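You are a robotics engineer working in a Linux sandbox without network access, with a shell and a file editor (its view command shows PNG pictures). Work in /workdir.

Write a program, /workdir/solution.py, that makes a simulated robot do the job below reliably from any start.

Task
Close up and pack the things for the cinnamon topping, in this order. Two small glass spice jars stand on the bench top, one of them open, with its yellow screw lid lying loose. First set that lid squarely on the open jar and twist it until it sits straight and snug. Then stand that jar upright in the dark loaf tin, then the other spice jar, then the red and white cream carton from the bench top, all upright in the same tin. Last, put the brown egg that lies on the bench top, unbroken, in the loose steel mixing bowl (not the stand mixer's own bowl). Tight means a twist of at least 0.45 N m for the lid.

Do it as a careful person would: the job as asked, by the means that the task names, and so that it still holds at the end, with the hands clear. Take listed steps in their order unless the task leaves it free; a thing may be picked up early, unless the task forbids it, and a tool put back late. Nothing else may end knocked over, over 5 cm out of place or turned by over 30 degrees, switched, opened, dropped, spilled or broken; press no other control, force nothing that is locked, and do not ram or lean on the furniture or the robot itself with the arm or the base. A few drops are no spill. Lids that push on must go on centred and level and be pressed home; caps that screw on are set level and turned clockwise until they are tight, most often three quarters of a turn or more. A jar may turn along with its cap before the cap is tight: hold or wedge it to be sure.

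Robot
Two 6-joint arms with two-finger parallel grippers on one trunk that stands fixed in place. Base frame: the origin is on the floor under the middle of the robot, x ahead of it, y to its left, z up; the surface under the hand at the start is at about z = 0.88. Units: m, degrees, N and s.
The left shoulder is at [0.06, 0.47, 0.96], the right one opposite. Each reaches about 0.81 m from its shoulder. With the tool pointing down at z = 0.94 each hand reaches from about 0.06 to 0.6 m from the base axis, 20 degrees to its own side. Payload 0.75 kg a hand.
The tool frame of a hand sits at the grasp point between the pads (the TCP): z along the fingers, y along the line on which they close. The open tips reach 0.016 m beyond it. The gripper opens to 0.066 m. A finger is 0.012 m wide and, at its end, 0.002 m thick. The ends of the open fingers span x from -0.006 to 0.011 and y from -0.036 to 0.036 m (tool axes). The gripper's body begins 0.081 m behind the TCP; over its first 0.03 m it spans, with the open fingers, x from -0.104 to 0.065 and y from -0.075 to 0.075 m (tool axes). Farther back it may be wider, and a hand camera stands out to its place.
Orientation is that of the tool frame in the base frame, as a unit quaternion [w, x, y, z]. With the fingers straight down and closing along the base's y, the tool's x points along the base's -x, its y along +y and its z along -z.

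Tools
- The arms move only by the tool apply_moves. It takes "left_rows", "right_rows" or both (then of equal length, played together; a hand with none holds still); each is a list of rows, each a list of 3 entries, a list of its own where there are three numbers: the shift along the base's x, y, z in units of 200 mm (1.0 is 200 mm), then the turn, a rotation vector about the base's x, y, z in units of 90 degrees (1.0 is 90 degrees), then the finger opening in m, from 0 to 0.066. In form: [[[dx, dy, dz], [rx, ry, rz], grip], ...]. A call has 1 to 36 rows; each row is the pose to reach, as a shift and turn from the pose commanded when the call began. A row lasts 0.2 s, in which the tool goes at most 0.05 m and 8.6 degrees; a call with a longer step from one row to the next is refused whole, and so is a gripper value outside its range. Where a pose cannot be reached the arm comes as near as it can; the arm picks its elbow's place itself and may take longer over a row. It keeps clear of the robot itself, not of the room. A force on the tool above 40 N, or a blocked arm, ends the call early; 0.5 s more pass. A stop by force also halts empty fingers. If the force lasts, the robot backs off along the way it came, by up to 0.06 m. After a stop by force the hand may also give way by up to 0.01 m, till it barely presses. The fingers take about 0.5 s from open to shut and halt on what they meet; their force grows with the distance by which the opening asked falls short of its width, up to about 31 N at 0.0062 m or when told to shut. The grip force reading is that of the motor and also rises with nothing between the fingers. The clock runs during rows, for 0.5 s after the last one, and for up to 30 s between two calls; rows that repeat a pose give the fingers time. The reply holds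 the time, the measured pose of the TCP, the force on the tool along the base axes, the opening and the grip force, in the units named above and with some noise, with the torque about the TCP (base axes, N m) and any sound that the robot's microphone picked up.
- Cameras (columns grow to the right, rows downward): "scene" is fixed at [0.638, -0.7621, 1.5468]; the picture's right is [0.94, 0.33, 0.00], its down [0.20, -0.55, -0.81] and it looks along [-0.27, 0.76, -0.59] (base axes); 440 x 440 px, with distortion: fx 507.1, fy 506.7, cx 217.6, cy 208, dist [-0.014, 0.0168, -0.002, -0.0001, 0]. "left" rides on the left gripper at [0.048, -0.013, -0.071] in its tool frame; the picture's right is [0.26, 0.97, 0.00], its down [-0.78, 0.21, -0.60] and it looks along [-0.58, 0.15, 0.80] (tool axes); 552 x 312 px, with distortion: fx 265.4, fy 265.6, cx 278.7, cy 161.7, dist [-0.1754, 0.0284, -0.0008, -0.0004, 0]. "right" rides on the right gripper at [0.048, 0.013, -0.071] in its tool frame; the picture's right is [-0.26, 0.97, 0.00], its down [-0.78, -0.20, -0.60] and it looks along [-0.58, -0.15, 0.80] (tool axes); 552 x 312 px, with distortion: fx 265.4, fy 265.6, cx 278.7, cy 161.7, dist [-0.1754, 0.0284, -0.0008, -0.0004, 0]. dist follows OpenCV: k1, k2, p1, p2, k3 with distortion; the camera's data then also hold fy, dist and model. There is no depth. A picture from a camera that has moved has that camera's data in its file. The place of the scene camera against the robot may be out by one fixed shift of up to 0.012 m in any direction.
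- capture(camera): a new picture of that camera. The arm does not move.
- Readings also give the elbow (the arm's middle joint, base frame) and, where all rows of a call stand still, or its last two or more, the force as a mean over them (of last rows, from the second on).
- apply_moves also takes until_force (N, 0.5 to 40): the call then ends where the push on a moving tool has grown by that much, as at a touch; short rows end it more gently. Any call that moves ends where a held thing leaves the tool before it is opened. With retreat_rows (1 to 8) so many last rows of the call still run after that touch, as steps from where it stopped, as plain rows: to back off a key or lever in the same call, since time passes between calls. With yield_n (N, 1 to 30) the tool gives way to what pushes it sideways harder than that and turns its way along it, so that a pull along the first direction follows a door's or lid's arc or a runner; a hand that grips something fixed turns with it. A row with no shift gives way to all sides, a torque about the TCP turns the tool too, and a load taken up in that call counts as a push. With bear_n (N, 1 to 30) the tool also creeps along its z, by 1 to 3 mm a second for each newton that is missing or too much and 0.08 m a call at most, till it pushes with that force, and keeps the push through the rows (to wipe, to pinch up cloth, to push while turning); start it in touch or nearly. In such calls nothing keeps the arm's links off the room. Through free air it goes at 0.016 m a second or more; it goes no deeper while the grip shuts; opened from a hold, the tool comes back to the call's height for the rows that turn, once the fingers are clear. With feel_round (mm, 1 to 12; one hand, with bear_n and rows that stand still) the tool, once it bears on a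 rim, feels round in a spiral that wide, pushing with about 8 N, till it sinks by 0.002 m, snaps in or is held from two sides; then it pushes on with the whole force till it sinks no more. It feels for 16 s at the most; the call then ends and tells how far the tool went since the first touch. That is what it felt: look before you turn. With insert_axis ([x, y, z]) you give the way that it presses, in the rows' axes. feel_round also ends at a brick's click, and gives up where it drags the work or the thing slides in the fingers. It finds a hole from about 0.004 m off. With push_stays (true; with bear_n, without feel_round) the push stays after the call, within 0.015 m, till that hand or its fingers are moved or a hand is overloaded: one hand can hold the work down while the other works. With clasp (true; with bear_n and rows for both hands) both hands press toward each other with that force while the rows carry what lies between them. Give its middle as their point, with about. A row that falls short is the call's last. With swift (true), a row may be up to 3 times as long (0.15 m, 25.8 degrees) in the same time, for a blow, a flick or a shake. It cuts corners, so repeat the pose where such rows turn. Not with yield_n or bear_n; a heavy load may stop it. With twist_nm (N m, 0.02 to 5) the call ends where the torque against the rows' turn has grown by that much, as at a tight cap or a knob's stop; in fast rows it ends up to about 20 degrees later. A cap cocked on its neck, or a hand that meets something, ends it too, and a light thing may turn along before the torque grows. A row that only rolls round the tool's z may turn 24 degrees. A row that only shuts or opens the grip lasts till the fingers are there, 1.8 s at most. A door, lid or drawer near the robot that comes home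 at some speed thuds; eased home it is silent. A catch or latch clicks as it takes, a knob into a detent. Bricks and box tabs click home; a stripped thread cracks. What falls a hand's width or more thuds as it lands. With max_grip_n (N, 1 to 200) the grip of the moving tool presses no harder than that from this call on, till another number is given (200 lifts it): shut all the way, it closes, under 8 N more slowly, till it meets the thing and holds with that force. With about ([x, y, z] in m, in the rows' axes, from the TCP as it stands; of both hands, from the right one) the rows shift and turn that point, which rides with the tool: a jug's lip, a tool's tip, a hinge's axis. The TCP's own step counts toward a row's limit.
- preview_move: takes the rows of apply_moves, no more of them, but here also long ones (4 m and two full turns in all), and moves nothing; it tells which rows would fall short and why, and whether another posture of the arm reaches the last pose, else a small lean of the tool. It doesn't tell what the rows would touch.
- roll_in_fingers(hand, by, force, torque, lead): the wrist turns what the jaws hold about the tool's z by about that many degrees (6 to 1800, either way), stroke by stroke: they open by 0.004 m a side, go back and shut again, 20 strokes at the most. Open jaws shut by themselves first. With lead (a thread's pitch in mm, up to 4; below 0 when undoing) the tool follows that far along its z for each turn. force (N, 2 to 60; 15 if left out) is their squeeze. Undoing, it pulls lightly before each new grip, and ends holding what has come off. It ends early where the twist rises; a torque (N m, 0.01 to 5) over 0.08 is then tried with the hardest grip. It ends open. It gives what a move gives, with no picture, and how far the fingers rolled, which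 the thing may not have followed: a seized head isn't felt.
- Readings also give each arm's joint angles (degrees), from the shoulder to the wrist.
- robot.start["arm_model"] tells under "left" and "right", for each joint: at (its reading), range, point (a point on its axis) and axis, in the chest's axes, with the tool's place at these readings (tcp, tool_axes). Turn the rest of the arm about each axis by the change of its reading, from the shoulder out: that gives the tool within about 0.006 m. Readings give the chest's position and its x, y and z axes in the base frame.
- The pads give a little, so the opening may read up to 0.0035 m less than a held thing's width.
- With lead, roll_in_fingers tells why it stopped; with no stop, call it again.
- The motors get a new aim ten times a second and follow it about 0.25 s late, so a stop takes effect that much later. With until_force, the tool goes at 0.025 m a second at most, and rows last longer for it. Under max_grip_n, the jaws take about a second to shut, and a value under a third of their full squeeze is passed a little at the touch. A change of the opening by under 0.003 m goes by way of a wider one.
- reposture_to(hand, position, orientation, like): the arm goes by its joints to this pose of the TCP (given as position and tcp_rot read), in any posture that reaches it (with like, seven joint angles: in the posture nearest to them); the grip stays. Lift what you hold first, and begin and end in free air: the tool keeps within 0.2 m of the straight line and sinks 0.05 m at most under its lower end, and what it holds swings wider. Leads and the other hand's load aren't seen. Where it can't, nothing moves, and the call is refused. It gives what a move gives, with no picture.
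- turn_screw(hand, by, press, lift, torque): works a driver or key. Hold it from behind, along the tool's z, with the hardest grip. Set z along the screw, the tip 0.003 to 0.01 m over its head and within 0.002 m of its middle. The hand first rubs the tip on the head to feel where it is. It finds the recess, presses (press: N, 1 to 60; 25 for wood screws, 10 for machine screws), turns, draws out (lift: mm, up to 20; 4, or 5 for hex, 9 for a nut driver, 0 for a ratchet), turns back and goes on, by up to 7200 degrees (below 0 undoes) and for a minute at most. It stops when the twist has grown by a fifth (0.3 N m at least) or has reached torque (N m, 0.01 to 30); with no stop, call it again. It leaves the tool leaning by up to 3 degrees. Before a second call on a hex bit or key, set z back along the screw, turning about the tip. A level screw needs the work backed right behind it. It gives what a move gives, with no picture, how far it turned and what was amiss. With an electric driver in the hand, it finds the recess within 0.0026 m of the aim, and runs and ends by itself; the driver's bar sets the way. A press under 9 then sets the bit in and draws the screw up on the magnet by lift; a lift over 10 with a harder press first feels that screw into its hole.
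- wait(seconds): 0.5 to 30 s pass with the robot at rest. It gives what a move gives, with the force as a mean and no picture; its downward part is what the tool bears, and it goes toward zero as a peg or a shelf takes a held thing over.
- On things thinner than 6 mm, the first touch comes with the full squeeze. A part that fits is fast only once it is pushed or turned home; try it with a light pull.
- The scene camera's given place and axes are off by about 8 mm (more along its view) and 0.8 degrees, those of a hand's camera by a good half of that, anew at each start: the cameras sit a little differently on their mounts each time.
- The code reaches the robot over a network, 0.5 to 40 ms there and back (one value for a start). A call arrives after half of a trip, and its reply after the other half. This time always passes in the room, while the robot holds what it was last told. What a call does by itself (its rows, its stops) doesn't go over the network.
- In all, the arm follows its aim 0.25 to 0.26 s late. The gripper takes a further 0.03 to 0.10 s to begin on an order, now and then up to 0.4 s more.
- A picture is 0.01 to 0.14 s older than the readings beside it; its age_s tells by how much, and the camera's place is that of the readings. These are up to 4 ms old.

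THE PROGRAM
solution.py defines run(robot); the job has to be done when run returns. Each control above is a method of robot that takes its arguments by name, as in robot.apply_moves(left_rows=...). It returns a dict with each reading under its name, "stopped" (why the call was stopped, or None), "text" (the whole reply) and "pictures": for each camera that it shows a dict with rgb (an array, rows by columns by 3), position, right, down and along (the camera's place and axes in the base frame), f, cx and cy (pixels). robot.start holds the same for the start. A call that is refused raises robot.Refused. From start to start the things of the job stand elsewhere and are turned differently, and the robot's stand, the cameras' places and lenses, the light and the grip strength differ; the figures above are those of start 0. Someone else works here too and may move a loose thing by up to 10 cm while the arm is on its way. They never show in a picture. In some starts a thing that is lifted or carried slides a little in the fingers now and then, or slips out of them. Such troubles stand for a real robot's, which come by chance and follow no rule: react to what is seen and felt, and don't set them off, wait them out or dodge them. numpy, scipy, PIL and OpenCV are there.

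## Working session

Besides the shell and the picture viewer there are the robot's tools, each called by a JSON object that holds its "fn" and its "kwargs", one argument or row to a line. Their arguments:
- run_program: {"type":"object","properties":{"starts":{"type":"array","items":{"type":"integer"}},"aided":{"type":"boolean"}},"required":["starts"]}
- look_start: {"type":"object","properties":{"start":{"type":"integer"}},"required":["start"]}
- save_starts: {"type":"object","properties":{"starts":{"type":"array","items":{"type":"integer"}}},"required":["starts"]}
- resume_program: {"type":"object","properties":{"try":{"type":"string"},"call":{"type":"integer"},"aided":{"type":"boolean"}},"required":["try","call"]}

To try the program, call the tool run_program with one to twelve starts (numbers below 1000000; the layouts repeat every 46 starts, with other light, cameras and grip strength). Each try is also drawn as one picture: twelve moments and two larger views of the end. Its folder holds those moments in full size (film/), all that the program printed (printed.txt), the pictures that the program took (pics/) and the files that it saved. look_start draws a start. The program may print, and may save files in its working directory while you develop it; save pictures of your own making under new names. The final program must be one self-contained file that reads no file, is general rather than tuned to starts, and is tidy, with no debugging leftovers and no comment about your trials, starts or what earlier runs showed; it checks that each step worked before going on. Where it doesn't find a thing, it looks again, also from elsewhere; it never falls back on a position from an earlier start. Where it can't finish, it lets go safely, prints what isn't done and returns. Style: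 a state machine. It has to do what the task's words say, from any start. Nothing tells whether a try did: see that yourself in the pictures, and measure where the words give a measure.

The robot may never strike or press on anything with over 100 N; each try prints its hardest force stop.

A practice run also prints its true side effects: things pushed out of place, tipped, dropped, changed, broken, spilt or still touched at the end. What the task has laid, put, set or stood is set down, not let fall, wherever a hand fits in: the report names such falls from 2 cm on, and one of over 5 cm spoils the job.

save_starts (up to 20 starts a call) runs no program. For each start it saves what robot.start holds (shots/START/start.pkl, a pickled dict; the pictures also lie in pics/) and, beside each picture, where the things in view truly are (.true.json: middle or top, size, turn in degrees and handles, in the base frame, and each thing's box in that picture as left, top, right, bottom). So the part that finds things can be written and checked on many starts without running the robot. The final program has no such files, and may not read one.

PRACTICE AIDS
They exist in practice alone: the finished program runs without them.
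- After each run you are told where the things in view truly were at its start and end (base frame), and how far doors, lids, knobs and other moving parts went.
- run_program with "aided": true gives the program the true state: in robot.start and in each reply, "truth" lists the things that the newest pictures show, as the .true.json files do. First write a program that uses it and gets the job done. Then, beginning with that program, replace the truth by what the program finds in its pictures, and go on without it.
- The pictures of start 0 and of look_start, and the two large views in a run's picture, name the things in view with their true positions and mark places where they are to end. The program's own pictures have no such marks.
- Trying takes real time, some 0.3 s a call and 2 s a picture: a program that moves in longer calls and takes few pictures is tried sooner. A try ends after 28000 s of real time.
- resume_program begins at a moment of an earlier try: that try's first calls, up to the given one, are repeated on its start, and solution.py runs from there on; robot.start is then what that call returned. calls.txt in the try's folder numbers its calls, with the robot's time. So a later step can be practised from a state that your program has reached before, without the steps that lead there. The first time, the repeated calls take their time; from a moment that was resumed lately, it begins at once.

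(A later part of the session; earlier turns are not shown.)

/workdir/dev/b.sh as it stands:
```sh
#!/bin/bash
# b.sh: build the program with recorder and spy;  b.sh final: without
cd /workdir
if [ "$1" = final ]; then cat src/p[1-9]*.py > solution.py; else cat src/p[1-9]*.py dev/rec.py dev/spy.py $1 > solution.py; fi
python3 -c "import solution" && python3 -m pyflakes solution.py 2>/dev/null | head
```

```bash
cd /workdir && cat src/p7_scout.py src/p3_shapes.py; cat dev/spy.py dev/rec.py
```

```text
# ---------------------------------------------------------------------------------------------
# Keeping track of the things
# ---------------------------------------------------------------------------------------------

SHAPES = {"tin": TIN, "bowl": BOWL, "carton": CARTON, "other jar": JAR, "lid": LID, "open jar": OPEN_JAR, "egg": EGG}
MIDDLE = np.array([0.42, 0.0, BENCH])

# Poses (x, y, z, heading, lean, roll) that show the whole bench and work every joint.
TOUR = {"left": [(0.20, 0.51, 1.18, 5, 30, 75), (0.26, 0.37, 1.17, -20, 30, 85), (0.27, 0.29, 1.16, -70, -5, 0),
                 (0.21, 0.30, 1.14, -55, 35, -50), (0.34, 0.31, 1.29, -70, 40, -80), (0.45, 0.14, 1.21, -50, 35, -45),
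                 (0.27, 0.18, 1.20, -30, 35, 0), (0.20, 0.07, 1.24, -50, 40, 0), (0.21, 0.07, 1.17, -50, 20, 0),
                 (0.18, 0.02, 1.10, -15, 20, -45), (0.24, 0.08, 1.18, 10, 20, 0)],
        "right": [(0.18, -0.24, 1.25, 25, 35, 80), (0.50, -0.24, 1.16, -20, 30, 35), (0.47, -0.25, 1.17, 50, 25, 85),
                  (0.47, -0.20, 1.25, 5, 40, 0), (0.43, -0.12, 1.19, 10, 35, 0), (0.42, -0.14, 1.11, -25, 5, 0),
                  (0.22, -0.05, 1.16, 10, 25, 15), (0.30, -0.18, 1.14, -15, -15, -30),
                  (0.29, -0.19, 1.13, 10, 25, -65), (0.42, -0.19, 1.18, 60, 10, -40), (0.30, -0.19, 1.24, 35, 15, 0)]}


class Scout:
    """Moves the hands through free air and keeps the picture of the room up to date."""

    GONE, SEEN, FOUND = 0.25, 0.38, 0.48

    def __init__(self, robot):
        self.readings = dict(robot.start)
        self.hands = [Hand(robot, name, self.readings) for name in HANDS]
        self.room = Room()
        self.things = self.room.things
        self.tours = 0

    def other(self, hand):
        return self.hands[1 - self.hands.index(hand)]

    def look(self, hand):
        view, other = hand.look(), self.other(hand)
        view.other_hand = [carried(other.pose(), spheres) for spheres in (finger_spheres(other.width()), BODY_SPHERES)]
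        return view

    def travel(self, hand, goal):
        spheres = loaded_spheres(self.things[hand.load].shape, hand.grasp) if hand.load else gripper_spheres(OPEN)
        path = plan_swing(self.room, hand, goal, spheres, self.other(hand), [hand.load])
        if path is None:
            raise Setback(f"the {hand.name} hand has no free way")
        hand.run(path)

    def park(self, hand, target=None):
        """Take a free hand out of the way, facing the target if there is one."""
        goal = lookout(hand, MIDDLE if target is None else target)
        shift, rotation = difference(goal, hand.pose())
        if not hand.load and (norm(shift) > 0.02 or (target is not None and norm(rotation) > 0.15)):
            self.travel(hand, goal)

    def swing(self, hand, goal):
        self.park(self.other(hand))
        self.travel(hand, goal)

    def look_from(self, poses_of):
        """Pictures by each free hand from those poses, listed by the given function, that it can get to."""
        views = []
        for hand in [hand for hand in self.hands if not hand.load]:
            for pose in poses_of(hand):
                with contextlib.suppress(Setback):
                    self.swing(hand, pose)
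                    views.append(self.look(hand))
            self.park(hand)
        return views

    def tour(self):
        """Pictures of the whole bench, taken from other places each time."""
        aside = np.array([(0, 0, 0, 0, 0, 0), (0.02, -0.02, 0.02, 15, -10, 0), (0.02, 0.02, 0, -15, -5, 0)])[self.tours % 3]
        self.tours += 1
        return self.look_from(lambda hand: [make_pose(row[:3], tool_axes(*row[3:])) for row in TOUR[hand.name] + aside])

    def in_view(self, name, views):
        thing, others = self.things[name], self.room.others(name)
        points = apply(thing.pose, thing.shape.skin[:, :3])
        points = points[points[:, 2] > thing.middle()[2]]
        return [view for view in views if norm(thing.middle() - view.position) < 0.75
                and view.shows(view.project(points), view.hidden(thing, others)).mean() > 0.7]

    def refit(self, name, views, shift=0.012):
        thing = self.room.resting(name)
        degrees = 800 * shift if thing.shape.symmetry or not thing.upright() else 0.0
        rounds = (1.0, 0.3, 0.08) if shift < 0.02 else (1.0, 0.4, 0.15, 0.04)
        return fit(thing, views, bench_moves(shift, degrees, 0.003), self.room.others(name), rounds)

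    def marked(self, name, views):
        """How much of a thing's colour shows where it should, in the best of the views."""
        thing = self.things[name]
        if not thing.shape.mark:
            return 0.0
        colour, height, radius = thing.shape.mark
        spots = apply(thing.pose, height * UP) + ring(radius / 2, 0.0, 12)
        return max(np.mean(sample(view.colours[colour], pixels[None])[0] * view.shows(pixels, view.fingers))
                   for view in views for pixels in [view.project(spots)])

    def sight(self, name, views):
        """Measure anew where a thing is, near its last place. Returns whether it is seen there."""
        seen = self.refit(name, views)
        if seen.score > self.SEEN:
            self.things[name] = seen
        return seen.score > self.SEEN or self.marked(name, views) > 0.85

    def stays(self, name, views, least):
        """Whether the views show a thing in its place. What lies in the bowl may have rolled a little."""
        marked = self.marked(name, views) > 0.4
        if name in self.room.within("bowl")[1:] and marked:
            return True
        stayed, moved = (self.refit(name, views, shift).score for shift in (0.004, 0.03))
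        return stayed > moved - 0.15 and (stayed > least or marked)

    def find(self, name, views, nearby=True):
        """Look for a thing in the views, near its last place or all over the bench. Returns whether it is found."""
        known = self.things.get(name)
        shape = known.shape if known else SHAPES[name]
        plan = Plan(views, self.room.bench, *((known.middle()[:2], (0.26, 0.26)) if nearby else ()))
        found = [plan.find(shape, self.room.others(name), rest, 0.005) for rest in shape.rests()]
        if known:
            found.append(self.refit(name, views))
        if known and name == "lid":
            found.append(fit(Thing(LID, self.room.seat()), views, bench_moves(0.012, 0.0, 0.003)))
        best = max(filter(None, found), key=lambda thing: thing.score, default=None)
        if best and best.score > self.FOUND:
            self.things[name] = best
        return self.things.get(name) is not known

    def search(self, name, needed=True):
        """Find a thing that may not be where it was, from several sides and then from all over."""
        target = self.things[name].middle()
        views = self.look_from(lambda hand: viewpoints(self.room, hand, target) + [lookout(hand, target)])
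        showing = self.in_view(name, views)
        if showing and self.stays(name, showing, self.SEEN) or self.find(name, views):
            return
        if needed and not self.find(name, views + self.tour(), False):
            raise Setback(f"the {name} cannot be found")

    def track(self, views, needed=None):
        """Check that the things in view are still in their places, and search for those that are not."""
        for name in [name for name in self.things if name not in [hand.load for hand in self.hands]]:
            showing, least = self.in_view(name, views), self.SEEN if name == needed else self.GONE
            if (showing or name == needed) and not self.stays(name, showing or views, least):
                self.search(name, name == needed)

    def track_load(self, hand, views):
        """See how the held thing sits in the fingers, in which it may have slid or turned."""
        tool, thing = hand.pose(), self.things[hand.load]
        thing.pose = tool @ np.linalg.inv(hand.grasp)
        x, y, z = tool[:3, :3].T
        still = np.zeros(3)
        moves = np.array([np.r_[0.004 * x, still], np.r_[0.003 * y, still], np.r_[0.005 * z, still],
                          np.r_[still, 0.1 * y]])
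        starts = [Thing(thing.shape, shifted(thing.pose, -slide * UP)) for slide in np.arange(0.0, 0.04, 0.009)]
        fits = [fit(start, views, moves, self.room.others(hand.load), (1.0, 0.5, 0.2, 0.08)) for start in starts]
        best = max(fits, key=lambda seen: seen.score + 0.06 * (seen is fits[0]))
        if best.score > self.SEEN:
            self.things[hand.load], hand.grasp = best, np.linalg.inv(best.pose) @ tool


# ---------------------------------------------------------------------------------------------
# The shapes of the things, each standing on the origin of its own frame
# ---------------------------------------------------------------------------------------------

def lathe(profile, half_x=0.0, half_y=0.0):
    """Points of a body: a profile of (radius, height) swept round a rectangle, or round a point."""
    rings = [ring(radius, height, 32) @ turn(UP * np.pi / 32).T for radius, height in profile]
    return np.concatenate([points + np.sign(points) * [half_x, half_y, 0.0] for points in rings])


class Part:
    """A convex piece whose outline shows between two heights, or a rim that shows all round."""

    def __init__(self, points, colour=None, heights=(-1.0, 1.0), rim=False):
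        self.points, self.colour, self.heights, self.rim = points, colour, heights, rim


class Shape:
    """What a thing looks like (parts), a spot to find it by (mark: colour, height, radius), and the room
    it takes: a profile round a rectangle with these half sides, solid or a thin wall."""

    def __init__(self, parts, profile, half=(0.0, 0.0), hollow=False, mark=None, symmetry=0):
        self.parts, self.profile, self.half = parts, np.array(profile), np.array(half)
        self.hollow, self.mark, self.symmetry = hollow, mark, symmetry
        self.points = np.concatenate([part.points for part in parts])
        self.height = self.points[:, 2].max()
        self.middle = UP * self.height / 2
        levels = np.linspace(0.0, self.height, int(self.height / 0.016) + 2)
        radii = np.interp(levels, self.profile[:, 1], self.profile[:, 0])
        skin = lathe(zip(radii, levels), *half)[::2]
        self.skin = np.c_[skin, np.zeros(len(skin))]

    def rests(self):
        """The ways in which the thing may come to rest: as it should, or, if it is tall, with its top along x."""
        lying = make_pose([-self.height / 2, 0.0, self.points[:, 0].max()], turn([0.0, np.pi / 2, 0.0]))
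        return [np.eye(4), lying] if self.height > 0.08 and not self.hollow else [np.eye(4)]

    def distance(self, points):
        """From points, given in the thing's own frame, to its surface; below zero inside it."""
        beyond = np.abs(points[..., :2]) - self.half
        radius = norm(np.maximum(beyond, 0.0)) + np.minimum(beyond.max(-1), 0.0)
        if not self.hollow:
            beyond = np.stack([radius - self.profile[:, 0].max(),
                               np.abs(points[..., 2] - self.height / 2) - self.height / 2], -1)
            return norm(np.maximum(beyond, 0.0)) + np.minimum(beyond.max(-1), 0.0)
        offsets = np.stack([radius, points[..., 2]], -1)[..., None, :] - self.profile[:-1]
        sides = np.diff(self.profile, axis=0)
        along = np.clip((offsets * sides).sum(-1) / (sides ** 2).sum(-1), 0.0, 1.0)
        return norm(offsets - along[..., None] * sides).min(-1) - 0.002


def lid_part(height):
    return Part(lathe([(0.0192, height), (0.0192, height + 0.017), (0.0182, height + 0.018)]), "yellow")


def egg_points():
    """The egg lies along x with its pointed end a little down."""
    angles = np.linspace(0.1, np.pi - 0.1, 13)
    standing = lathe(zip(0.021 * np.sin(angles) * (1 - 0.15 * np.cos(angles)), 0.0285 * np.cos(angles)))
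    return standing[:, [2, 0, 1]] @ turn([0.0, 0.14, 0.0]).T + 0.0195 * UP


JAR_BODY = Part(lathe([(0.014, 0.0), (0.0217, 0.008), (0.0217, 0.074)]), heights=(-1.0, 0.072))
JAR_NECK = Part(lathe([(0.0165, 0.082), (0.0165, 0.0995)]), heights=(0.084, 1.0))
TIN_CORE = (0.106, 0.046)
TIN_PROFILE = [(-0.046, 0.002), (-0.001, 0.002), (0.013, 0.068), (0.018, 0.068)]
BOWL_PROFILE = [(0.0, 0.002), (0.038, 0.002), (0.059, 0.019), (0.076, 0.044), (0.086, 0.072), (0.09, 0.093), (0.094, 0.093)]

LID = Shape([lid_part(0.0)], [(0.0195, 0.0)], mark=("yellow", 0.012, 0.018))
OPEN_JAR = Shape([JAR_BODY, JAR_NECK], [(0.0215, 0.0)], mark=("brown", 0.063, 0.018))
LIDDED_JAR = Shape([JAR_BODY, lid_part(0.088)], [(0.0215, 0.0)], mark=("yellow", 0.1, 0.018))
JAR = Shape([JAR_BODY, lid_part(0.085)], [(0.0215, 0.0)], mark=("yellow", 0.097, 0.018))
CARTON = Shape([Part(lathe([(0.001, 0.0), (0.001, 0.1225)], 0.0257, 0.0257)),
                Part(lathe([(0.013, 0.1265), (0.013, 0.136)]), "yellow")],
               [(0.0015, 0.0)], (0.027, 0.027), mark=("red", 0.12, 0.03), symmetry=90)
EGG = Shape([Part(egg_points(), "brown")], [(0.0215, 0.0)], (0.007, 0.0), mark=("brown", 0.02, 0.02), symmetry=360)
TIN = Shape([Part(lathe([(0.0195, 0.067)], *TIN_CORE), rim=True), Part(lathe([(0.0115, 0.069)], *TIN_CORE), rim=True),
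             Part(lathe([(0.001, 0.0), (0.0195, 0.067)], *TIN_CORE), heights=(-1.0, 0.06))],
            TIN_PROFILE, TIN_CORE, hollow=True, symmetry=180)
BOWL = Shape([Part(lathe([(0.096, 0.094)]), rim=True), Part(lathe([(0.0885, 0.0905)]), rim=True),
              Part(lathe(BOWL_PROFILE[1:-1]), heights=(-1.0, 0.085))], BOWL_PROFILE, hollow=True)


class Thing:
    def __init__(self, shape, pose, score=0.0):
        self.shape, self.pose, self.score = shape, pose, score

    def middle(self):
        return apply(self.pose, self.shape.middle)

    def foot(self):
        return apply(self.pose, self.shape.points)[:, 2].min()

    def distance(self, points):
        return self.shape.distance((points - self.pose[:3, 3]) @ self.pose[:3, :3])

    def upright(self):
        return self.pose[2, 2] > 0.95

    def holds(self, other):
        """Whether this is a vessel with the other thing in it."""
        x, y, z = np.abs((other.middle() - self.pose[:3, 3]) @ self.pose[:3, :3])
        beyond = norm(np.maximum([x, y] - self.shape.half, 0.0))
        return self.shape.hollow and beyond < 0.7 * self.shape.profile[-1, 0] and z < other.shape.height / 2 + 0.04


# ======== development spy (not part of the final program) ========
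import time as _time
_NAMES={id(v):k for k,v in list(globals().items()) if isinstance(v,Shape)}
def _snap(job): return {n:(_NAMES[id(t.shape)],t.pose.copy(),float(t.score)) for n,t in job.things.items()}
def _fmt(t): return f"{t.pose[:3,3].round(4)} tilt{np.degrees(np.arccos(np.clip(t.pose[2,2],-1,1))):.0f} s{t.score:.2f}"
_last=[None]; _fit=fit
def fit(*a,**k):
    _last[0]=_fit(*a,**k); return _last[0]
_look=Hand.look
def _lk(self):
    v=_look(self); v.call=len(REC.calls); _truth(); return v
Hand.look=_lk
_TR={}
def _truth():
    for t in REC.truth or []:
        if 'centre' not in t or t['name'] not in ('lid','spice jar','single cream carton','egg','loaf tin','steel mixing bowl'): continue
        c=np.array(t['centre']+[t.get('tilt',0)/1000]); L=_TR.setdefault(t['name']+str(t['size'][0]),[])
        if not L or min(norm(c-o) for o in L)>.0025:
            if len(REC.calls)>50: log('      truth',t['name'],t['centre'],t.get('yaw'),t.get('tilt'))
            L.append(c)
def _wrap(cls,n,after=None,before=None):
    f=getattr(cls,n)
    def g(self,*a,**k):
        b=before(self,*a,**k) if before else None
        r=f(self,*a,**k)
        if after: after(self,r,b,*a,**k)
        return r
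    g.__name__=n; setattr(cls,n,g)
def _note(job,kind,name,views,thing):
    REC.notes.append(dict(kind=kind,name=name,call=len(REC.calls),views=[v.call for v in views],shape=_NAMES[id(thing.shape)],pose=thing.pose.copy(),score=float(thing.score),things=_snap(job),bench=job.room.bench,edge=job.room.edge,errors={h.name:h.arm.errors for h in job.hands}))
def _state(n):
    def b(self):
        log('==',n,self.errand.name if self.errand else '',f'real {_time.time()-_T0:.0f}s')
        if n=='pick':
            t=self.transfer; a=self.things[self.errand.name].pose@t.grasp
            log('   plan',t.hand.name,f'cost {t.cost:.1f} lean {np.degrees(np.arccos(-a[2,2])):.0f} h {t.grasp[2,3]:.3f} q',np.degrees(t.hand.arm.postures(a)[0]).round(0),'goal',None if t.goal is None else t.goal[:3,3])
        if n=='choose': REC.saves[len(REC.calls)]=_save(self)
        if n=='choose' and 'survey' not in _TR:
            _TR['survey']=[]; log('   bench',self.room.bench,'edge',self.room.edge)
    _wrap(Job,n,before=b)
_T0=_time.time()
for _n in [n for n,f in vars(Job).items() if n in 'survey review choose pick carry set_down slide carry_egg hold_jar tighten release_jar recover give_up find_neck'.split()+globals().get('_MORE',[])]: _state(_n)
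def _sight(self,r,b,name,views,*a,**k):
    s=_last[0]; log('   sight',name,[v.call for v in views][-6:],'d',((s.pose-b)[:3,3]*1000).round(1),_fmt(s),'' if r else 'NOT SEEN'); _note(self,'sight',name,views,s)
_wrap(Scout,'sight',_sight,lambda self,name,*a,**k:self.things[name].pose.copy())
def _find(self,r,b,name,views,*a,**k):
    log('   find',name,len(views),_fmt(self.things[name]) if r else 'NOT FOUND')
    if r: _note(self,'find',name,views,self.things[name])
_wrap(Scout,'find',_find)
def _refit(self,r,b,name,views,shift=0.012):
    if shift==0.004: _TR['stay']=[r]
    if shift==0.03:
        s=_TR['stay'][0]; _note(self,'track',name,views,s)
        if name==self.errand.name or name==self.errand.destination or s.score<.45 or r.score>s.score+.08: log('   track',name,[v.call for v in views],'d',((s.pose-self.things[name].pose)[:3,3]*1000).round(0),f'{s.score:.2f} wide',((r.pose-self.things[name].pose)[:3,3]*1000).round(0),f'{r.score:.2f}')
_wrap(Scout,'refit',_refit)
_wrap(Scout,'search',before=lambda self,name,*a:log('   SEARCH',name,*a))
_wrap(Scout,'stays',lambda self,r,b,name,views,least:(not r or name=='egg') and log('   stays',name,r,round(float(self.marked(name,views)),2)))
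def _load(self,r,b,hand,views):
    d=np.linalg.inv(hand.grasp); o=np.linalg.inv(b); t=self.things[hand.load]
    log('   load',hand.load,[v.call for v in views],'w',hand.width(),'slid(tool)',((apply(d,t.shape.middle)-apply(o,t.shape.middle))*1000).round(1),np.degrees(difference(d,o)[1]).round(1),_fmt(t),'KEPT' if hand.grasp is b else ''); _note(self,'load',hand.load,views,t)
_wrap(Scout,'track_load',_load,lambda self,hand,views:hand.grasp)
def _run_(self,r,b,path,**k):
    d=difference(self.pose(),self.arm.forward(path[-1])); rd=self.readings; n=self.name
    if len(REC.calls)>50: log('     ',n[0],self.pose()[:3,3].round(4),'err',(d[0]*1000).round(1),f'{np.degrees(norm(d[1])):.1f}','F',np.array(rd[n+'_wrist_force']).round(0),'w',self.width(),'' if k.get('free',True) else 'press',r or '')
_wrap(Hand,'follow',_run_)
_wrap(Hand,'set_grip',lambda self,r,b,o,**k:log('      grip',self.name[0],o,'w',self.width(),self.readings[self.name+'_grasp_force'],self.pose()[:3,3].round(4),r or ''))
_wrap(Job,'spin',lambda self,r,b,*a,**k:log('      spin',a,'q5',np.degrees(self.turner.read_angles()[5]).round(1),self.turner.pose()[:3,3].round(4),'Tz',self.torque(),self.readings['left_wrist_torque'][2],'w',self.turner.width(),(r or '')[:40]))
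_print=print
def print(*a): log('!!',*a); _print(*a)

def _save(job):
    simple={k:v for k,v in vars(job).items() if isinstance(v,(bool,int,float,type(None),np.ndarray,collections.Counter))}
    return _pickle.dumps(dict(simple=simple,things=_snap(job),room={k:v for k,v in vars(job.room).items() if k!='things'},readings={k:v for k,v in job.readings.items() if k.startswith(('left','right'))},
        hands=[dict(aim=h.aim,grip=h.grip,load=h.load,grasp=h.grasp) for h in job.hands],arms=[dict(vars(h.arm)) for h in job.hands]))
_RESUME=None
_init=Job.__init__
def _init2(self,robot):
    if _RESUME:
        import base64,zlib
        S,start=_pickle.loads(zlib.decompress(base64.b64decode(_RESUME))); S=_pickle.loads(S); robot.start=start; robot.calls+=[('skip',{},{},[])]*_CALL
    _init(self,robot)
    if _RESUME:
        vars(self).update(S['simple']); vars(self.room).update(S['room']); self.readings.update(S['readings'])
        self.things.update({k:Thing(globals()[s],p,sc) for k,(s,p,sc) in S['things'].items()})
        for h,a,b in zip(self.hands,S['hands'],S['arms']): vars(h).update(a); vars(h.arm).update(b)
        self.survey=self.choose
Job.__init__=_init2
def _tight(self,r,b): log('   turned',self.turned,'tight',self.tight)
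_wrap(Job,'tighten',_tight)


# ======== development recorder (not part of the final program) ========
import pickle as _pickle, builtins as _b, traceback as _tb, sys as _sys
class _Rec:
    def __init__(s,robot):
        s._r=robot; s.start=robot.start; s.Refused=robot.Refused; s.calls=[]; s.truth=robot.start.get('truth'); s.t=0; s.notes=[]; s.saves={}
    def __getattr__(s,n):
        f=getattr(s._r,n)
        def g(**kw):
            r=f(**kw); s.truth=r.get('truth',s.truth); s.t=r.get('time',s.t)
            fr=_sys._getframe(1); st=[]
            while fr and len(st)<7: st.append(fr.f_code.co_name); fr=fr.f_back
            c=dict(r); c['pictures']={k:{**p,'rgb':cv2.imencode('.png',np.asarray(p['rgb']))[1]} for k,p in r.get('pictures',{}).items()}
            s.calls.append((n,kw,c,st)); return r
        return g
_run=run; _F=None; REC=None
def log(*a):
    _b.print(f'[{len(REC.calls)} {REC.t:.0f}s]',*a,file=_F,flush=True)
def run(robot):
    global _F,REC
    np.set_printoptions(precision=4,suppress=True,linewidth=200)
    REC=_Rec(robot); _F=open('out.txt','w')
    try: _run(REC)
    except Exception:
        log(_tb.format_exc()); raise
    finally:
        _F.close(); _pickle.dump(dict(start=dict(REC.start),calls=REC.calls,notes=REC.notes,saves=REC.saves),open('log.pkl','wb'))
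```

```bash
cd /workdir && dev/b.sh && nproc && free -g
```

```text
2
               total        used        free      shared  buff/cache   available
Mem:               3           0           2           0           1           3
Swap:              0           0           0
```

{"fn": "run_program", "kwargs": {
  "starts": [8,13,15,17,18,19,20,21],
  "aided": true
}}

```text
start 8: the program ran to its end; ended at 505 s after 278 calls; force stops 0; side effects: none; picture: runs/023_start8/film.png
truly, at the start (base frame, m): spice jar middle [0.364, -0.133, 0.93], turned -29.0 degrees; tin top [0.44, 0.05, 0.884], turned -90.0 degrees; spice jar middle [0.325, 0.092, 0.93], turned -156.0 degrees; single cream carton middle [0.397, 0.313, 0.946], turned -8.0 degrees; egg middle [0.45, -0.224, 0.899], turned 16.0 degrees; lid middle [0.325, 0.092, 0.974], turned -156.0 degrees; lid middle [0.31, -0.07, 0.889], turned -90.0 degrees; lid middle [0.397, 0.313, 1.011], turned -8.0 degrees; loaf tin middle [0.44, 0.05, 0.915], turned -90.0 degrees; raw bun middle [0.616, 0.13, 0.902]
truly, at the end (base frame, m): spice jar middle [0.444, -0.015, 0.934], turned -14.0 degrees; tin top [0.44, 0.05, 0.884], turned -90.0 degrees; spice jar middle [0.442, 0.04, 0.934], turned -155.0 degrees; single cream carton middle [0.441, 0.117, 0.95], turned 1.0 degrees; egg middle [0.674, -0.149, 0.903], turned 123.0 degrees; lid middle [0.441, 0.117, 1.015], turned 1.0 degrees; lid middle [0.442, 0.04, 0.978], turned -155.0 degrees; raw bun middle [0.62, 0.315, 0.905]; baking tray middle [0.384, -0.703, 0.893], turned -82.0 degrees
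truly, parts that move: top steel cabinet drawer slides from 0 (shut) to 475 (open) mm: 0 at the start, 0 to 0 on the way, 0 at the end; second steel cabinet drawer slides from 0 (shut) to 475 (open) mm: 0 at the start, 0 to 0 on the way, 0 at the end; stand mixer beater turns from 0 (shut) to 180 (open) degrees: 0 at the start, 0 to 0 on the way, 0 at the end; stand mixer head turns from 0 (shut) to 50 (open) degrees: -0 at the start, -0 to -0 on the way, -0 at the end
The job is done.

start 13: the program ran to its end; ended at 457 s after 260 calls; force stops 2, the hardest at 40 N; side effects: none; picture: runs/023_start13/film.png
truly, at the start (base frame, m): spice jar middle [0.418, -0.174, 0.93], turned -18.0 degrees; tin top [0.49, 0.05, 0.884], turned -90.0 degrees; spice jar middle [0.322, 0.113, 0.93], turned -179.0 degrees; single cream carton middle [0.507, 0.297, 0.946], turned -126.0 degrees; egg middle [0.487, -0.36, 0.9], turned 76.0 degrees; lid middle [0.36, -0.07, 0.889], turned -90.0 degrees; lid middle [0.507, 0.297, 1.011], turned -126.0 degrees; lid middle [0.322, 0.113, 0.974], turned -179.0 degrees; loaf tin middle [0.49, 0.05, 0.915], turned -90.0 degrees
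truly, at the end (base frame, m): spice jar middle [0.493, -0.018, 0.934], turned 10.0 degrees; spice jar middle [0.492, 0.04, 0.934], turned -165.0 degrees; single cream carton middle [0.491, 0.114, 0.95], turned 180.0 degrees; egg middle [0.707, -0.173, 0.904], turned 95.0 degrees; lid middle [0.491, 0.114, 1.015], turned 180.0 degrees; lid middle [0.492, 0.04, 0.978], turned -165.0 degrees
truly, parts that move: top steel cabinet drawer slides from 0 (shut) to 475 (open) mm: 0 at the start, 0 to 0 on the way, 0 at the end; second steel cabinet drawer slides from 0 (shut) to 475 (open) mm: 0 at the start, 0 to 0 on the way, 0 at the end; stand mixer beater turns from 0 (shut) to 180 (open) degrees: 0 at the start, 0 to 0 on the way, 0 at the end; stand mixer head turns from 0 (shut) to 50 (open) degrees: -0 at the start, -0 to -0 on the way, -0 at the end
Setback in set_down: the right arm was stopped: stopped in row 3 (right hand): the force on the tool passed its limit at 40 N (the readings are from after the stop); the commanded pose is now the measured one
Setback in set_down: the right arm was stopped: stopped in row 3 (right hand): the force on the tool passed its limit at 40 N (the readings are from after the stop); the commanded pose is now the measured one
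The job is done.

start 15: the program ran to its end; ended at 559 s after 309 calls; force stops 0; side effects: none; picture: runs/023_start15/film.png
truly, at the start (base frame, m): spice jar middle [0.495, -0.174, 0.93], turned 161.0 degrees; tin top [0.49, 0.1, 0.884], turned -90.0 degrees; spice jar middle [0.329, 0.155, 0.93], turned 166.0 degrees; single cream carton middle [0.363, 0.338, 0.946], turned -161.0 degrees; egg middle [0.531, -0.252, 0.899], turned -111.0 degrees; lid middle [0.329, 0.155, 0.974], turned 166.0 degrees; lid middle [0.363, 0.338, 1.011], turned -161.0 degrees; lid middle [0.36, -0.02, 0.889], turned -90.0 degrees; loaf tin middle [0.49, 0.1, 0.915], turned -90.0 degrees
truly, at the end (base frame, m): spice jar middle [0.492, 0.027, 0.934], turned 172.0 degrees; spice jar middle [0.492, 0.093, 0.934], turned 164.0 degrees; single cream carton middle [0.49, 0.164, 0.95], turned 180.0 degrees; egg middle [0.755, -0.224, 0.903], turned 111.0 degrees; lid middle [0.49, 0.164, 1.015], turned 180.0 degrees; lid middle [0.492, 0.093, 0.978], turned 164.0 degrees; baking tray middle [0.434, -0.653, 0.893], turned -82.0 degrees; stiff baking liner middle [0.434, -0.653, 0.882], turned -82.0 degrees; loaf tin middle [0.491, 0.1, 0.915], turned -90.0 degrees
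truly, parts that move: top steel cabinet drawer slides from 0 (shut) to 475 (open) mm: 0 at the start, 0 to 0 on the way, 0 at the end; second steel cabinet drawer slides from 0 (shut) to 475 (open) mm: 0 at the start, 0 to 0 on the way, 0 at the end; stand mixer beater turns from 0 (shut) to 180 (open) degrees: 0 at the start, 0 to 0 on the way, 0 at the end; dial turns from 0 (shut) to 355 (open) degrees: 0 at the start, 0 to 0 on the way, 0 at the end
Setback in carry: the left arm was stopped: stopped in row 10 (left hand): the held thing left the tool; the commanded pose is now the measured one
The job is done.

start 17: the program ran to its end; ended at 471 s after 263 calls; force stops 0; side effects: none; picture: runs/023_start17/film.png
truly, at the start (base frame, m): spice jar middle [0.451, -0.253, 0.93], turned -50.0 degrees; spice jar middle [0.421, 0.11, 0.93], turned -3.0 degrees; single cream carton middle [0.491, 0.331, 0.946], turned -154.0 degrees; egg middle [0.579, -0.312, 0.899], turned 172.0 degrees; lid middle [0.421, 0.11, 0.974], turned -3.0 degrees; lid middle [0.41, -0.07, 0.889], turned -90.0 degrees; lid middle [0.491, 0.331, 1.011], turned -154.0 degrees; loaf tin middle [0.54, 0.05, 0.915], turned -90.0 degrees
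truly, at the end (base frame, m): spice jar middle [0.543, -0.021, 0.934], turned -46.0 degrees; spice jar middle [0.539, 0.04, 0.934], turned -3.0 degrees; single cream carton middle [0.54, 0.11, 0.95], turned -163.0 degrees; lid middle [0.54, 0.11, 1.015], turned -163.0 degrees
truly, parts that move: top steel cabinet drawer slides from 0 (shut) to 475 (open) mm: 0 at the start, 0 to 0 on the way, 0 at the end; second steel cabinet drawer slides from 0 (shut) to 475 (open) mm: 0 at the start, 0 to 0 on the way, 0 at the end; stand mixer beater turns from 0 (shut) to 180 (open) degrees: 0 at the start, 0 to 0 on the way, 0 at the end
The job is done.

start 18: the program ran to its end; ended at 441 s after 280 calls; force stops 1, the hardest at 40 N; side effects: bowl was pushed out of place; picture: runs/023_start18/film.png
truly, at the start (base frame, m): spice jar middle [0.446, -0.294, 0.93], turned 50.0 degrees; tin top [0.49, 0.0, 0.884], turned -90.0 degrees; spice jar middle [0.354, 0.113, 0.93], turned -26.0 degrees; single cream carton middle [0.337, 0.254, 0.946], turned 79.0 degrees; egg middle [0.548, -0.168, 0.9], turned -144.0 degrees; lid middle [0.337, 0.254, 1.011], turned 79.0 degrees; lid middle [0.36, -0.12, 0.889], turned -90.0 degrees; lid middle [0.354, 0.113, 0.974], turned -26.0 degrees; loaf tin middle [0.49, 0.0, 0.915], turned -90.0 degrees
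truly, at the end (base frame, m): spice jar middle [0.493, -0.068, 0.934], turned 59.0 degrees; spice jar middle [0.493, -0.007, 0.934], turned -40.0 degrees; single cream carton middle [0.491, 0.066, 0.95], turned 90.0 degrees; egg middle [0.548, -0.168, 0.9], turned -144.0 degrees; lid middle [0.491, 0.066, 1.015], turned 90.0 degrees; lid middle [0.493, -0.068, 0.979], turned -22.0 degrees
truly, parts that move: top steel cabinet drawer slides from 0 (shut) to 475 (open) mm: 0 at the start, 0 to 0 on the way, 0 at the end; second steel cabinet drawer slides from 0 (shut) to 475 (open) mm: 0 at the start, 0 to 0 on the way, 0 at the end; stand mixer beater turns from 0 (shut) to 180 (open) degrees: 0 at the start, 0 to 0 on the way, 0 at the end
Setback in set_down: the left arm was stopped: stopped in row 4 (left hand): the force on the tool passed its limit at 40 N (the readings are from after the stop); the commanded pose is now the measured one
Setback in set_down: the other jar met something on the way down
Setback in choose: there is no way to move the egg
Setback in choose: there is no way to move the egg
Setback in choose: there is no way to move the egg
Setback in choose: there is no way to move the egg
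Setback in choose: there is no way to move the egg
Setback in choose: there is no way to move the egg
Setback in choose: there is no way to move the egg
Setback in choose: there is no way to move the egg
Not done: put the egg in the bowl

start 19: the program ran to its end; ended at 541 s after 281 calls; force stops 0; side effects: none; picture: runs/023_start19/film.png
truly, at the start (base frame, m): spice jar middle [0.288, -0.308, 0.93], turned 14.0 degrees; tin top [0.44, 0.0, 0.884], turned -90.0 degrees; spice jar middle [0.286, 0.065, 0.93], turned -156.0 degrees; single cream carton middle [0.347, 0.272, 0.946], turned -163.0 degrees; egg middle [0.3, -0.383, 0.899], turned -83.0 degrees; lid middle [0.347, 0.272, 1.011], turned -163.0 degrees; lid middle [0.31, -0.12, 0.889], turned -90.0 degrees; lid middle [0.286, 0.065, 0.974], turned -156.0 degrees; loaf tin middle [0.44, 0.0, 0.915], turned -90.0 degrees; stand mixer beater middle [0.7, 0.49, 1.011], turned to 0.0 degrees (shut 0.0, open 180.0); mixer bowl middle [0.7, 0.472, 0.996], turned -90.0 degrees; microwave power dial middle [0.645, 0.742, 1.074], turned to 180.0 degrees (shut 0.0, open 180.0)
truly, at the end (base frame, m): spice jar middle [0.443, -0.069, 0.934], turned 43.0 degrees; tin top [0.44, 0.0, 0.884], turned -90.0 degrees; spice jar middle [0.436, -0.008, 0.934], turned -148.0 degrees; single cream carton middle [0.443, 0.065, 0.95], turned -180.0 degrees; egg middle [0.691, -0.163, 0.903], turned 162.0 degrees; lid middle [0.443, 0.065, 1.015], turned -180.0 degrees; lid middle [0.443, -0.069, 0.979], turned 11.0 degrees; lid middle [0.436, -0.008, 0.978], turned -148.0 degrees
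truly, parts that move: stand mixer beater turns from 0 (shut) to 180 (open) degrees: 0 at the start, 0 to 0 on the way, 0 at the end; microwave power dial turns from 0 (shut) to 180 (open) degrees: 180 at the start, 180 to 180 on the way, 180 at the end; top steel cabinet drawer slides from 0 (shut) to 475 (open) mm: 0 at the start, 0 to 0 on the way, 0 at the end; second steel cabinet drawer slides from 0 (shut) to 475 (open) mm: 0 at the start, 0 to 0 on the way, 0 at the end; dry goods cupboard door turns from 0 (shut) to 108 (open) degrees: 0 at the start, 0 to 0 on the way, 0 at the end
Setback in survey: not seen: egg
The job is done.

start 20: the program ran to its end; ended at 460 s after 265 calls; force stops 0; side effects: none; picture: runs/023_start20/film.png
truly, at the start (base frame, m): spice jar middle [0.313, -0.238, 0.93], turned 137.0 degrees; tin top [0.44, 0.05, 0.884], turned -90.0 degrees; spice jar middle [0.313, 0.291, 0.93], turned -90.0 degrees; single cream carton middle [0.428, 0.304, 0.946], turned -151.0 degrees; egg middle [0.43, -0.311, 0.899], turned 22.0 degrees; lid middle [0.313, 0.291, 0.974], turned -90.0 degrees; lid middle [0.31, -0.07, 0.889], turned -90.0 degrees; lid middle [0.428, 0.304, 1.011], turned -151.0 degrees; loaf tin middle [0.44, 0.05, 0.915], turned -90.0 degrees; raw bun middle [0.616, 0.13, 0.902]; steel mixing bowl middle [0.662, -0.136, 0.927], turned 178.0 degrees
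truly, at the end (base frame, m): spice jar middle [0.445, -0.018, 0.934], turned 154.0 degrees; tin top [0.44, 0.05, 0.884], turned -90.0 degrees; spice jar middle [0.442, 0.042, 0.934], turned -105.0 degrees; single cream carton middle [0.438, 0.114, 0.95], turned 180.0 degrees; lid middle [0.438, 0.114, 1.015], turned 180.0 degrees; lid middle [0.442, 0.042, 0.978], turned -105.0 degrees; baking tray middle [0.384, -0.703, 0.893], turned -82.0 degrees; lid middle [0.445, -0.018, 0.979], turned 11.0 degrees; stiff baking liner middle [0.384, -0.703, 0.882], turned -82.0 degrees
truly, parts that move: top steel cabinet drawer slides from 0 (shut) to 475 (open) mm: 0 at the start, 0 to 0 on the way, 0 at the end; second steel cabinet drawer slides from 0 (shut) to 475 (open) mm: 0 at the start, 0 to 0 on the way, 0 at the end; stand mixer beater turns from 0 (shut) to 180 (open) degrees: 0 at the start, 0 to 0 on the way, 0 at the end; stand mixer head turns from 0 (shut) to 50 (open) degrees: -0 at the start, -0 to -0 on the way, -0 at the end
The job is done.

start 21: the program ran to its end; ended at 459 s after 268 calls; force stops 0; side effects: none; picture: runs/023_start21/film.png
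truly, at the start (base frame, m): spice jar middle [0.404, -0.217, 0.93], turned 108.0 degrees; tin top [0.49, 0.0, 0.884], turned -90.0 degrees; spice jar middle [0.346, 0.233, 0.93], turned -72.0 degrees; single cream carton middle [0.473, 0.347, 0.946], turned -78.0 degrees; egg middle [0.363, -0.422, 0.899], turned -50.0 degrees; lid middle [0.346, 0.233, 0.974], turned -72.0 degrees; lid middle [0.36, -0.12, 0.889], turned -90.0 degrees; loaf tin middle [0.49, 0.0, 0.915], turned -90.0 degrees; lid middle [0.473, 0.347, 1.011], turned -79.0 degrees
truly, at the end (base frame, m): spice jar middle [0.492, -0.069, 0.934], turned 114.0 degrees; tin top [0.49, 0.0, 0.884], turned -90.0 degrees; spice jar middle [0.489, -0.007, 0.934], turned -89.0 degrees; single cream carton middle [0.489, 0.067, 0.95], turned -91.0 degrees; egg middle [0.668, -0.314, 0.903], turned 91.0 degrees; lid middle [0.489, 0.067, 1.015], turned -91.0 degrees; lid middle [0.492, -0.069, 0.979], turned 0.0 degrees
truly, parts that move: top steel cabinet drawer slides from 0 (shut) to 475 (open) mm: 0 at the start, 0 to 0 on the way, 0 at the end; second steel cabinet drawer slides from 0 (shut) to 475 (open) mm: 0 at the start, 0 to 0 on the way, 0 at the end; stand mixer beater turns from 0 (shut) to 180 (open) degrees: 0 at the start, 0 to 0 on the way, 0 at the end; stand mixer head turns from 0 (shut) to 50 (open) degrees: -0 at the start, -0 to -0 on the way, -0 at the end; microwave timer dial turns from 0 (shut) to 300 (open) degrees: 0 at the start, 0 to 0 on the way, 0 at the end; dry goods cupboard door turns from 0 (shut) to 108 (open) degrees: 0 at the start, 0 to 0 on the way, 0 at the end; dial turns from 0 (shut) to 355 (open) degrees: 0 at the start, 0 to 0 on the way, 0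 at the end
Setback in carry: there is no way to bring the lid to its place
Setback in carry: there is no way to bring the lid to its place
Setback in carry: there is no way to bring the lid to its place
The job is done.
```

```bash
cd /workdir; cat dev/ctx.sh; dev/ctx.sh 023_start18 'Setback' 25 12 1; echo -----; dev/ctx.sh 023_start18 'no way to move' 60 5 1
```

```text
#!/bin/bash
# ctx.sh RUN PATTERN BEFORE AFTER [nth]: compact log lines round the nth match
f=$(ls -d /workdir/runs/$1* | head -1)/out.txt; n=$(grep -n "$2" $f | sed -n "${5:-1}p" | cut -d: -f1)
sed -n "$((n>$3?n-$3:1)),$((n+$4))p" $f | sed -E 's/^\[([0-9]+) [0-9]+s\] +/\1 /; s/ real [0-9]+s//; s/  +/ /g; s/\[ /[/g; s/ \]/]/g; s/\. / /g; s/\.\]/]/g; s/ \(the readings.*//; s/; the commanded.*//' | cut -c1-150
182 r [0.2691 -0.378 1.1702] err [-0.9 2 0.2] 0.2 F [8 4 8] w 0.0552 
184 track open jar [183, 184] d [1 3 -0] 0.68 wide [1 3 -0] 0.65
184 stays egg True 0.52
184 == choose open jar
184 == pick other jar
184 plan left cost 8.6 lean 30 h 0.068 q [56 8 107 -20 40 38] goal [0.4934 -0.0091 0.8872]
185 l [0.3232 0.1294 1.0161] err [-0.4 -0.4 -0] 0.4 F [2 -1 7] w 0.0632 
186 sight other jar [186] d [0.1 0.2 0.2] [0.3561 0.1112 0.8834] tilt0 s0.82 
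187 l [0.351 0.114 0.9614] err [0 -0.3 -0.4] 0.4 F [-3 2 4] w 0.0632 
188 l [0.3566 0.1115 0.9516] err [0.5 0.3 0.2] 0.3 F [-0 -3 7] w 0.0632 
189 grip l 0.0 w 0.0424 29.7 [0.3573 0.1122 0.951] 
190 l [0.3556 0.1101 1.0387] err [-0.4 -1 -2.5] 0.4 F [2 -2 -9] w 0.0424 
190 == carry other jar
191 truth spice jar [0.354, 0.113, 1.018] -25.0 1
191 truth lid [0.354, 0.113, 1.062] -25.0 1
191 load other jar [191] w 0.0424 slid(tool) [-0.6 0.5 1] [-0 0.3 -0] [0.3556 0.1104 0.9705] tilt1 s0.65 
192 stays egg True 1.0
193 l [0.4934 -0.0095 1.0393] err [0.8 -0.4 0.6] 0.4 F [-20 21 -10] w 0.0424 
194 truth spice jar [0.492, -0.005, 1.017] -40.0 1
194 truth lid [0.492, -0.005, 1.062] -40.0 1
194 load other jar [194] w 0.0424 slid(tool) [0.1 0.1 -0.1] [0 0.2 -0] [0.4945 -0.0092 0.9712] tilt0 s0.56 
195 track tin [194, 195] d [0 2 -2] 0.70 wide [-1 0 0] 0.63
195 stays egg True 0.54
195 == set_down other jar
196 l [0.4925 -0.008 1.0151] err [0 1.2 29.7] 1.0 F [-20 22 -12] w 0.0424 stopped in row 4 (left hand): the force on the tool passed its limit at 40 N
196 !! Setback in set_down: the left arm was stopped: stopped in row 4 (left hand): the force on the tool passed its limit at 40 N
196 == recover other jar
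196 == carry other jar
197 truth spice jar [0.491, -0.004, 0.993] -41.0 0
197 truth lid [0.491, -0.004, 1.038] -41.0 0
197 load other jar [197] w 0.0424 slid(tool) [-0.5 0 0] [0 -0.2 0] [0.4931 -0.0074 0.9472] tilt1 s0.57 
198 track tin [197, 198] d [-1 1 -1] 0.66 wide [-1 0 0] 0.62
198 stays egg True 0.55
198 == set_down other jar
199 l [0.4934 -0.0089 0.9982] err [1.1 0.1 13.1] 1.1 F [26 -28 6] w 0.0424 
200 l [0.4923 -0.0094 1.017] err [0 -0.4 1.8] 0.9 F [-23 25 -12] w 0.0424 
200 !! Setback in set_down: the other jar met something on the way down
200 == recover other jar
-----
213 track other jar [212] d [0 2 1] 0.62 wide [2 -2 -0] 0.61
213 stays egg True 1.0
213 == choose other jar
213 == pick carton
213 plan left cost 8.6 lean 45 h 0.078 q [15 0 121 50 66 -112] goal [0.4938 0.0629 0.8872]
214 l [0.3491 0.3045 1.0142] err [-0.5 0.8 -0.1] 0.0 F [1 -1 4] w 0.066 
215 sight carton [215] d [-0.1 -4.3 -1.2] [0.3389 0.2474 0.882] tilt0 s0.48 
216 l [0.3495 0.2995 1.0127] err [0.6 0 -0.5] 0.4 F [14 1 1] w 0.066 
217 l [0.3408 0.2544 0.9696] err [0.3 -1.3 1] 0.4 F [2 1 7] w 0.066 
218 l [0.339 0.2473 0.9598] err [0 -0.1 -0.3] 0.3 F [3 2 7] w 0.066 
219 grip l 0.0 w 0.0552 29.7 [0.3392 0.247 0.9597] 
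220 l [0.3395 0.2533 1.047] err [0.4 1.6 -4.3] 0.9 F [2 -2 -11] w 0.0552 
220 == carry carton
221 truth single cream carton [0.337, 0.261, 1.034] 79.0 1
221 truth lid [0.338, 0.26, 1.099] 79.0 1
221 load carton [221] w 0.0552 slid(tool) [2.7 -0.5 -2.2] [-0 -0.6 0] [0.3384 0.2571 0.969] tilt1 s0.49 
222 stays egg True 0.49
223 l [0.4949 0.0586 1.0455] err [0.6 -0.4 -1.5] 0.1 F [-24 14 -11] w 0.0552 
224 truth single cream carton [0.493, 0.067, 1.032] 90.0 1
224 truth lid [0.493, 0.066, 1.096] 90.0 1
224 load carton [224] w 0.0552 slid(tool) [1.5 0.4 1.5] [-0 -0.1 -0] [0.495 0.0626 0.9654] tilt0 s0.48 
225 track tin [224, 225] d [-2 -0 0] 0.61 wide [-2 0 0] 0.58
225 stays egg True 0.61
225 == set_down carton
226 l [0.4926 0.0596 0.9963] err [-1.2 0.6 -1] 0.6 F [-0 2 2] w 0.0552 
227 l [0.4934 0.0596 0.9845] err [-0.4 0.6 -0.8] 0.3 F [4 -2 4] w 0.0552 
228 l [0.4935 0.0574 0.9647] err [-0.3 -1.6 0.3] 0.1 F [-0 1 4] w 0.0552 press 
229 l [0.4936 0.0574 0.9642] err [-0.2 -1.6 4.8] 0.5 F [5 -4 7] w 0.0552 press 
231 grip l 0.066 w 0.066 0.1 [0.4936 0.0568 0.9656] 
232 l [0.4927 0.0553 1.047] err [-0.9 -1.5 6.3] 0.8 F [-1 0 -9] w 0.066 
232 == review carton
233 truth single cream carton [0.491, 0.066, 0.95] 90.0 0
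233 truth lid [0.491, 0.066, 1.015] 90.0 0
234 r [0.2715 -0.3801 1.168] err [1.5 -0.1 -2] 0.4 F [-1 4 4] w 0.0552 
235 l [0.271 0.3784 1.1728] err [1 -1.7 2.7] 0.4 F [9 -4 8] w 0.066 
237 track carton [236] d [-0 -3 -1] 0.61 wide [-1 -2 -0] 0.59
237 stays egg True 0.56
237 == choose carton
237 == pick bowl
237 plan right cost 6.4 lean 36 h 0.088 q [21 36 61 -15 51 63] goal [0.65 -0.2642 0.8812]
238 r [0.6331 -0.2777 1.0065] err [-0.8 1.1 -3.5] 0.4 F [-12 -7 -1] w 0.03 
239 sight bowl [239] d [0.2 0.6 2.1] [0.7076 -0.2009 0.8833] tilt0 s0.49 
240 r [0.6357 -0.2778 1.0145] err [1.6 0.5 2.6] 0.3 F [4 2 -7] w 0.03 
241 r [0.6343 -0.2794 1.0117] err [0.2 -1.1 -0.2] 0.5 F [25 11 4] w 0.03 
242 r [0.6549 -0.2787 0.9825] err [-1.3 -0.7 1.5] 0.2 F [-21 -6 -2] w 0.03 
243 r [0.6638 -0.2784 0.9728] err [0.6 -0.5 1.5] 0.5 F [-23 -9 -4] w 0.03 
244 r [0.6622 -0.2768 0.9711] err [-1 1.1 -0.2] 0.3 F [-19 -9 -2] w 0.03 
245 r [0.6642 -0.2781 0.9713] err [1 -0.1 -0] 0.5 F [4 2 5] w 0.03 
246 grip r 0.0 w 0.0052 12.8 [0.6648 -0.2787 0.97] 
246 == slide bowl
247 r [0.6067 -0.3419 0.969] err [-0.5 0.1 -1] 0.3 F [20 6 -1] w 0.0048 
249 grip r 0.0188 w 0.0192 0.0 [0.6063 -0.3423 0.9689] 
250 r [0.5779 -0.3419 1.0088] err [0.4 0.4 -1] 0.4 F [18 4 -0] w 0.0192 
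250 == review bowl
251 truth steel mixing bowl [0.651, -0.26, 0.927] -124.0 0
252 l [0.2699 0.3806 1.1691] err [-0.1 0.6 -0.9] 0.4 F [-1 -4 5] w 0.066 
253 r [0.2693 -0.381 1.1705] err [-0.7 -1 0.5] 0.4 F [8 2 8] w 0.0192 
255 track bowl [255] d [-2 -2 3] 0.66 wide [5 -0 -1] 0.55
255 stays egg True 0.24
255 == choose bowl
255 !! Setback in choose: there is no way to move the egg
255 == recover egg
255 == review egg
257 r [0.2702 -0.3795 1.1704] err [0.2 0.5 0.4] 0.4 F [-7 0 -13] w 0.0192 
259 track egg [256, 259] d [2 2 -3] 0.72 wide [-1 -0 -0] 0.68
259 stays egg True 0.51
```

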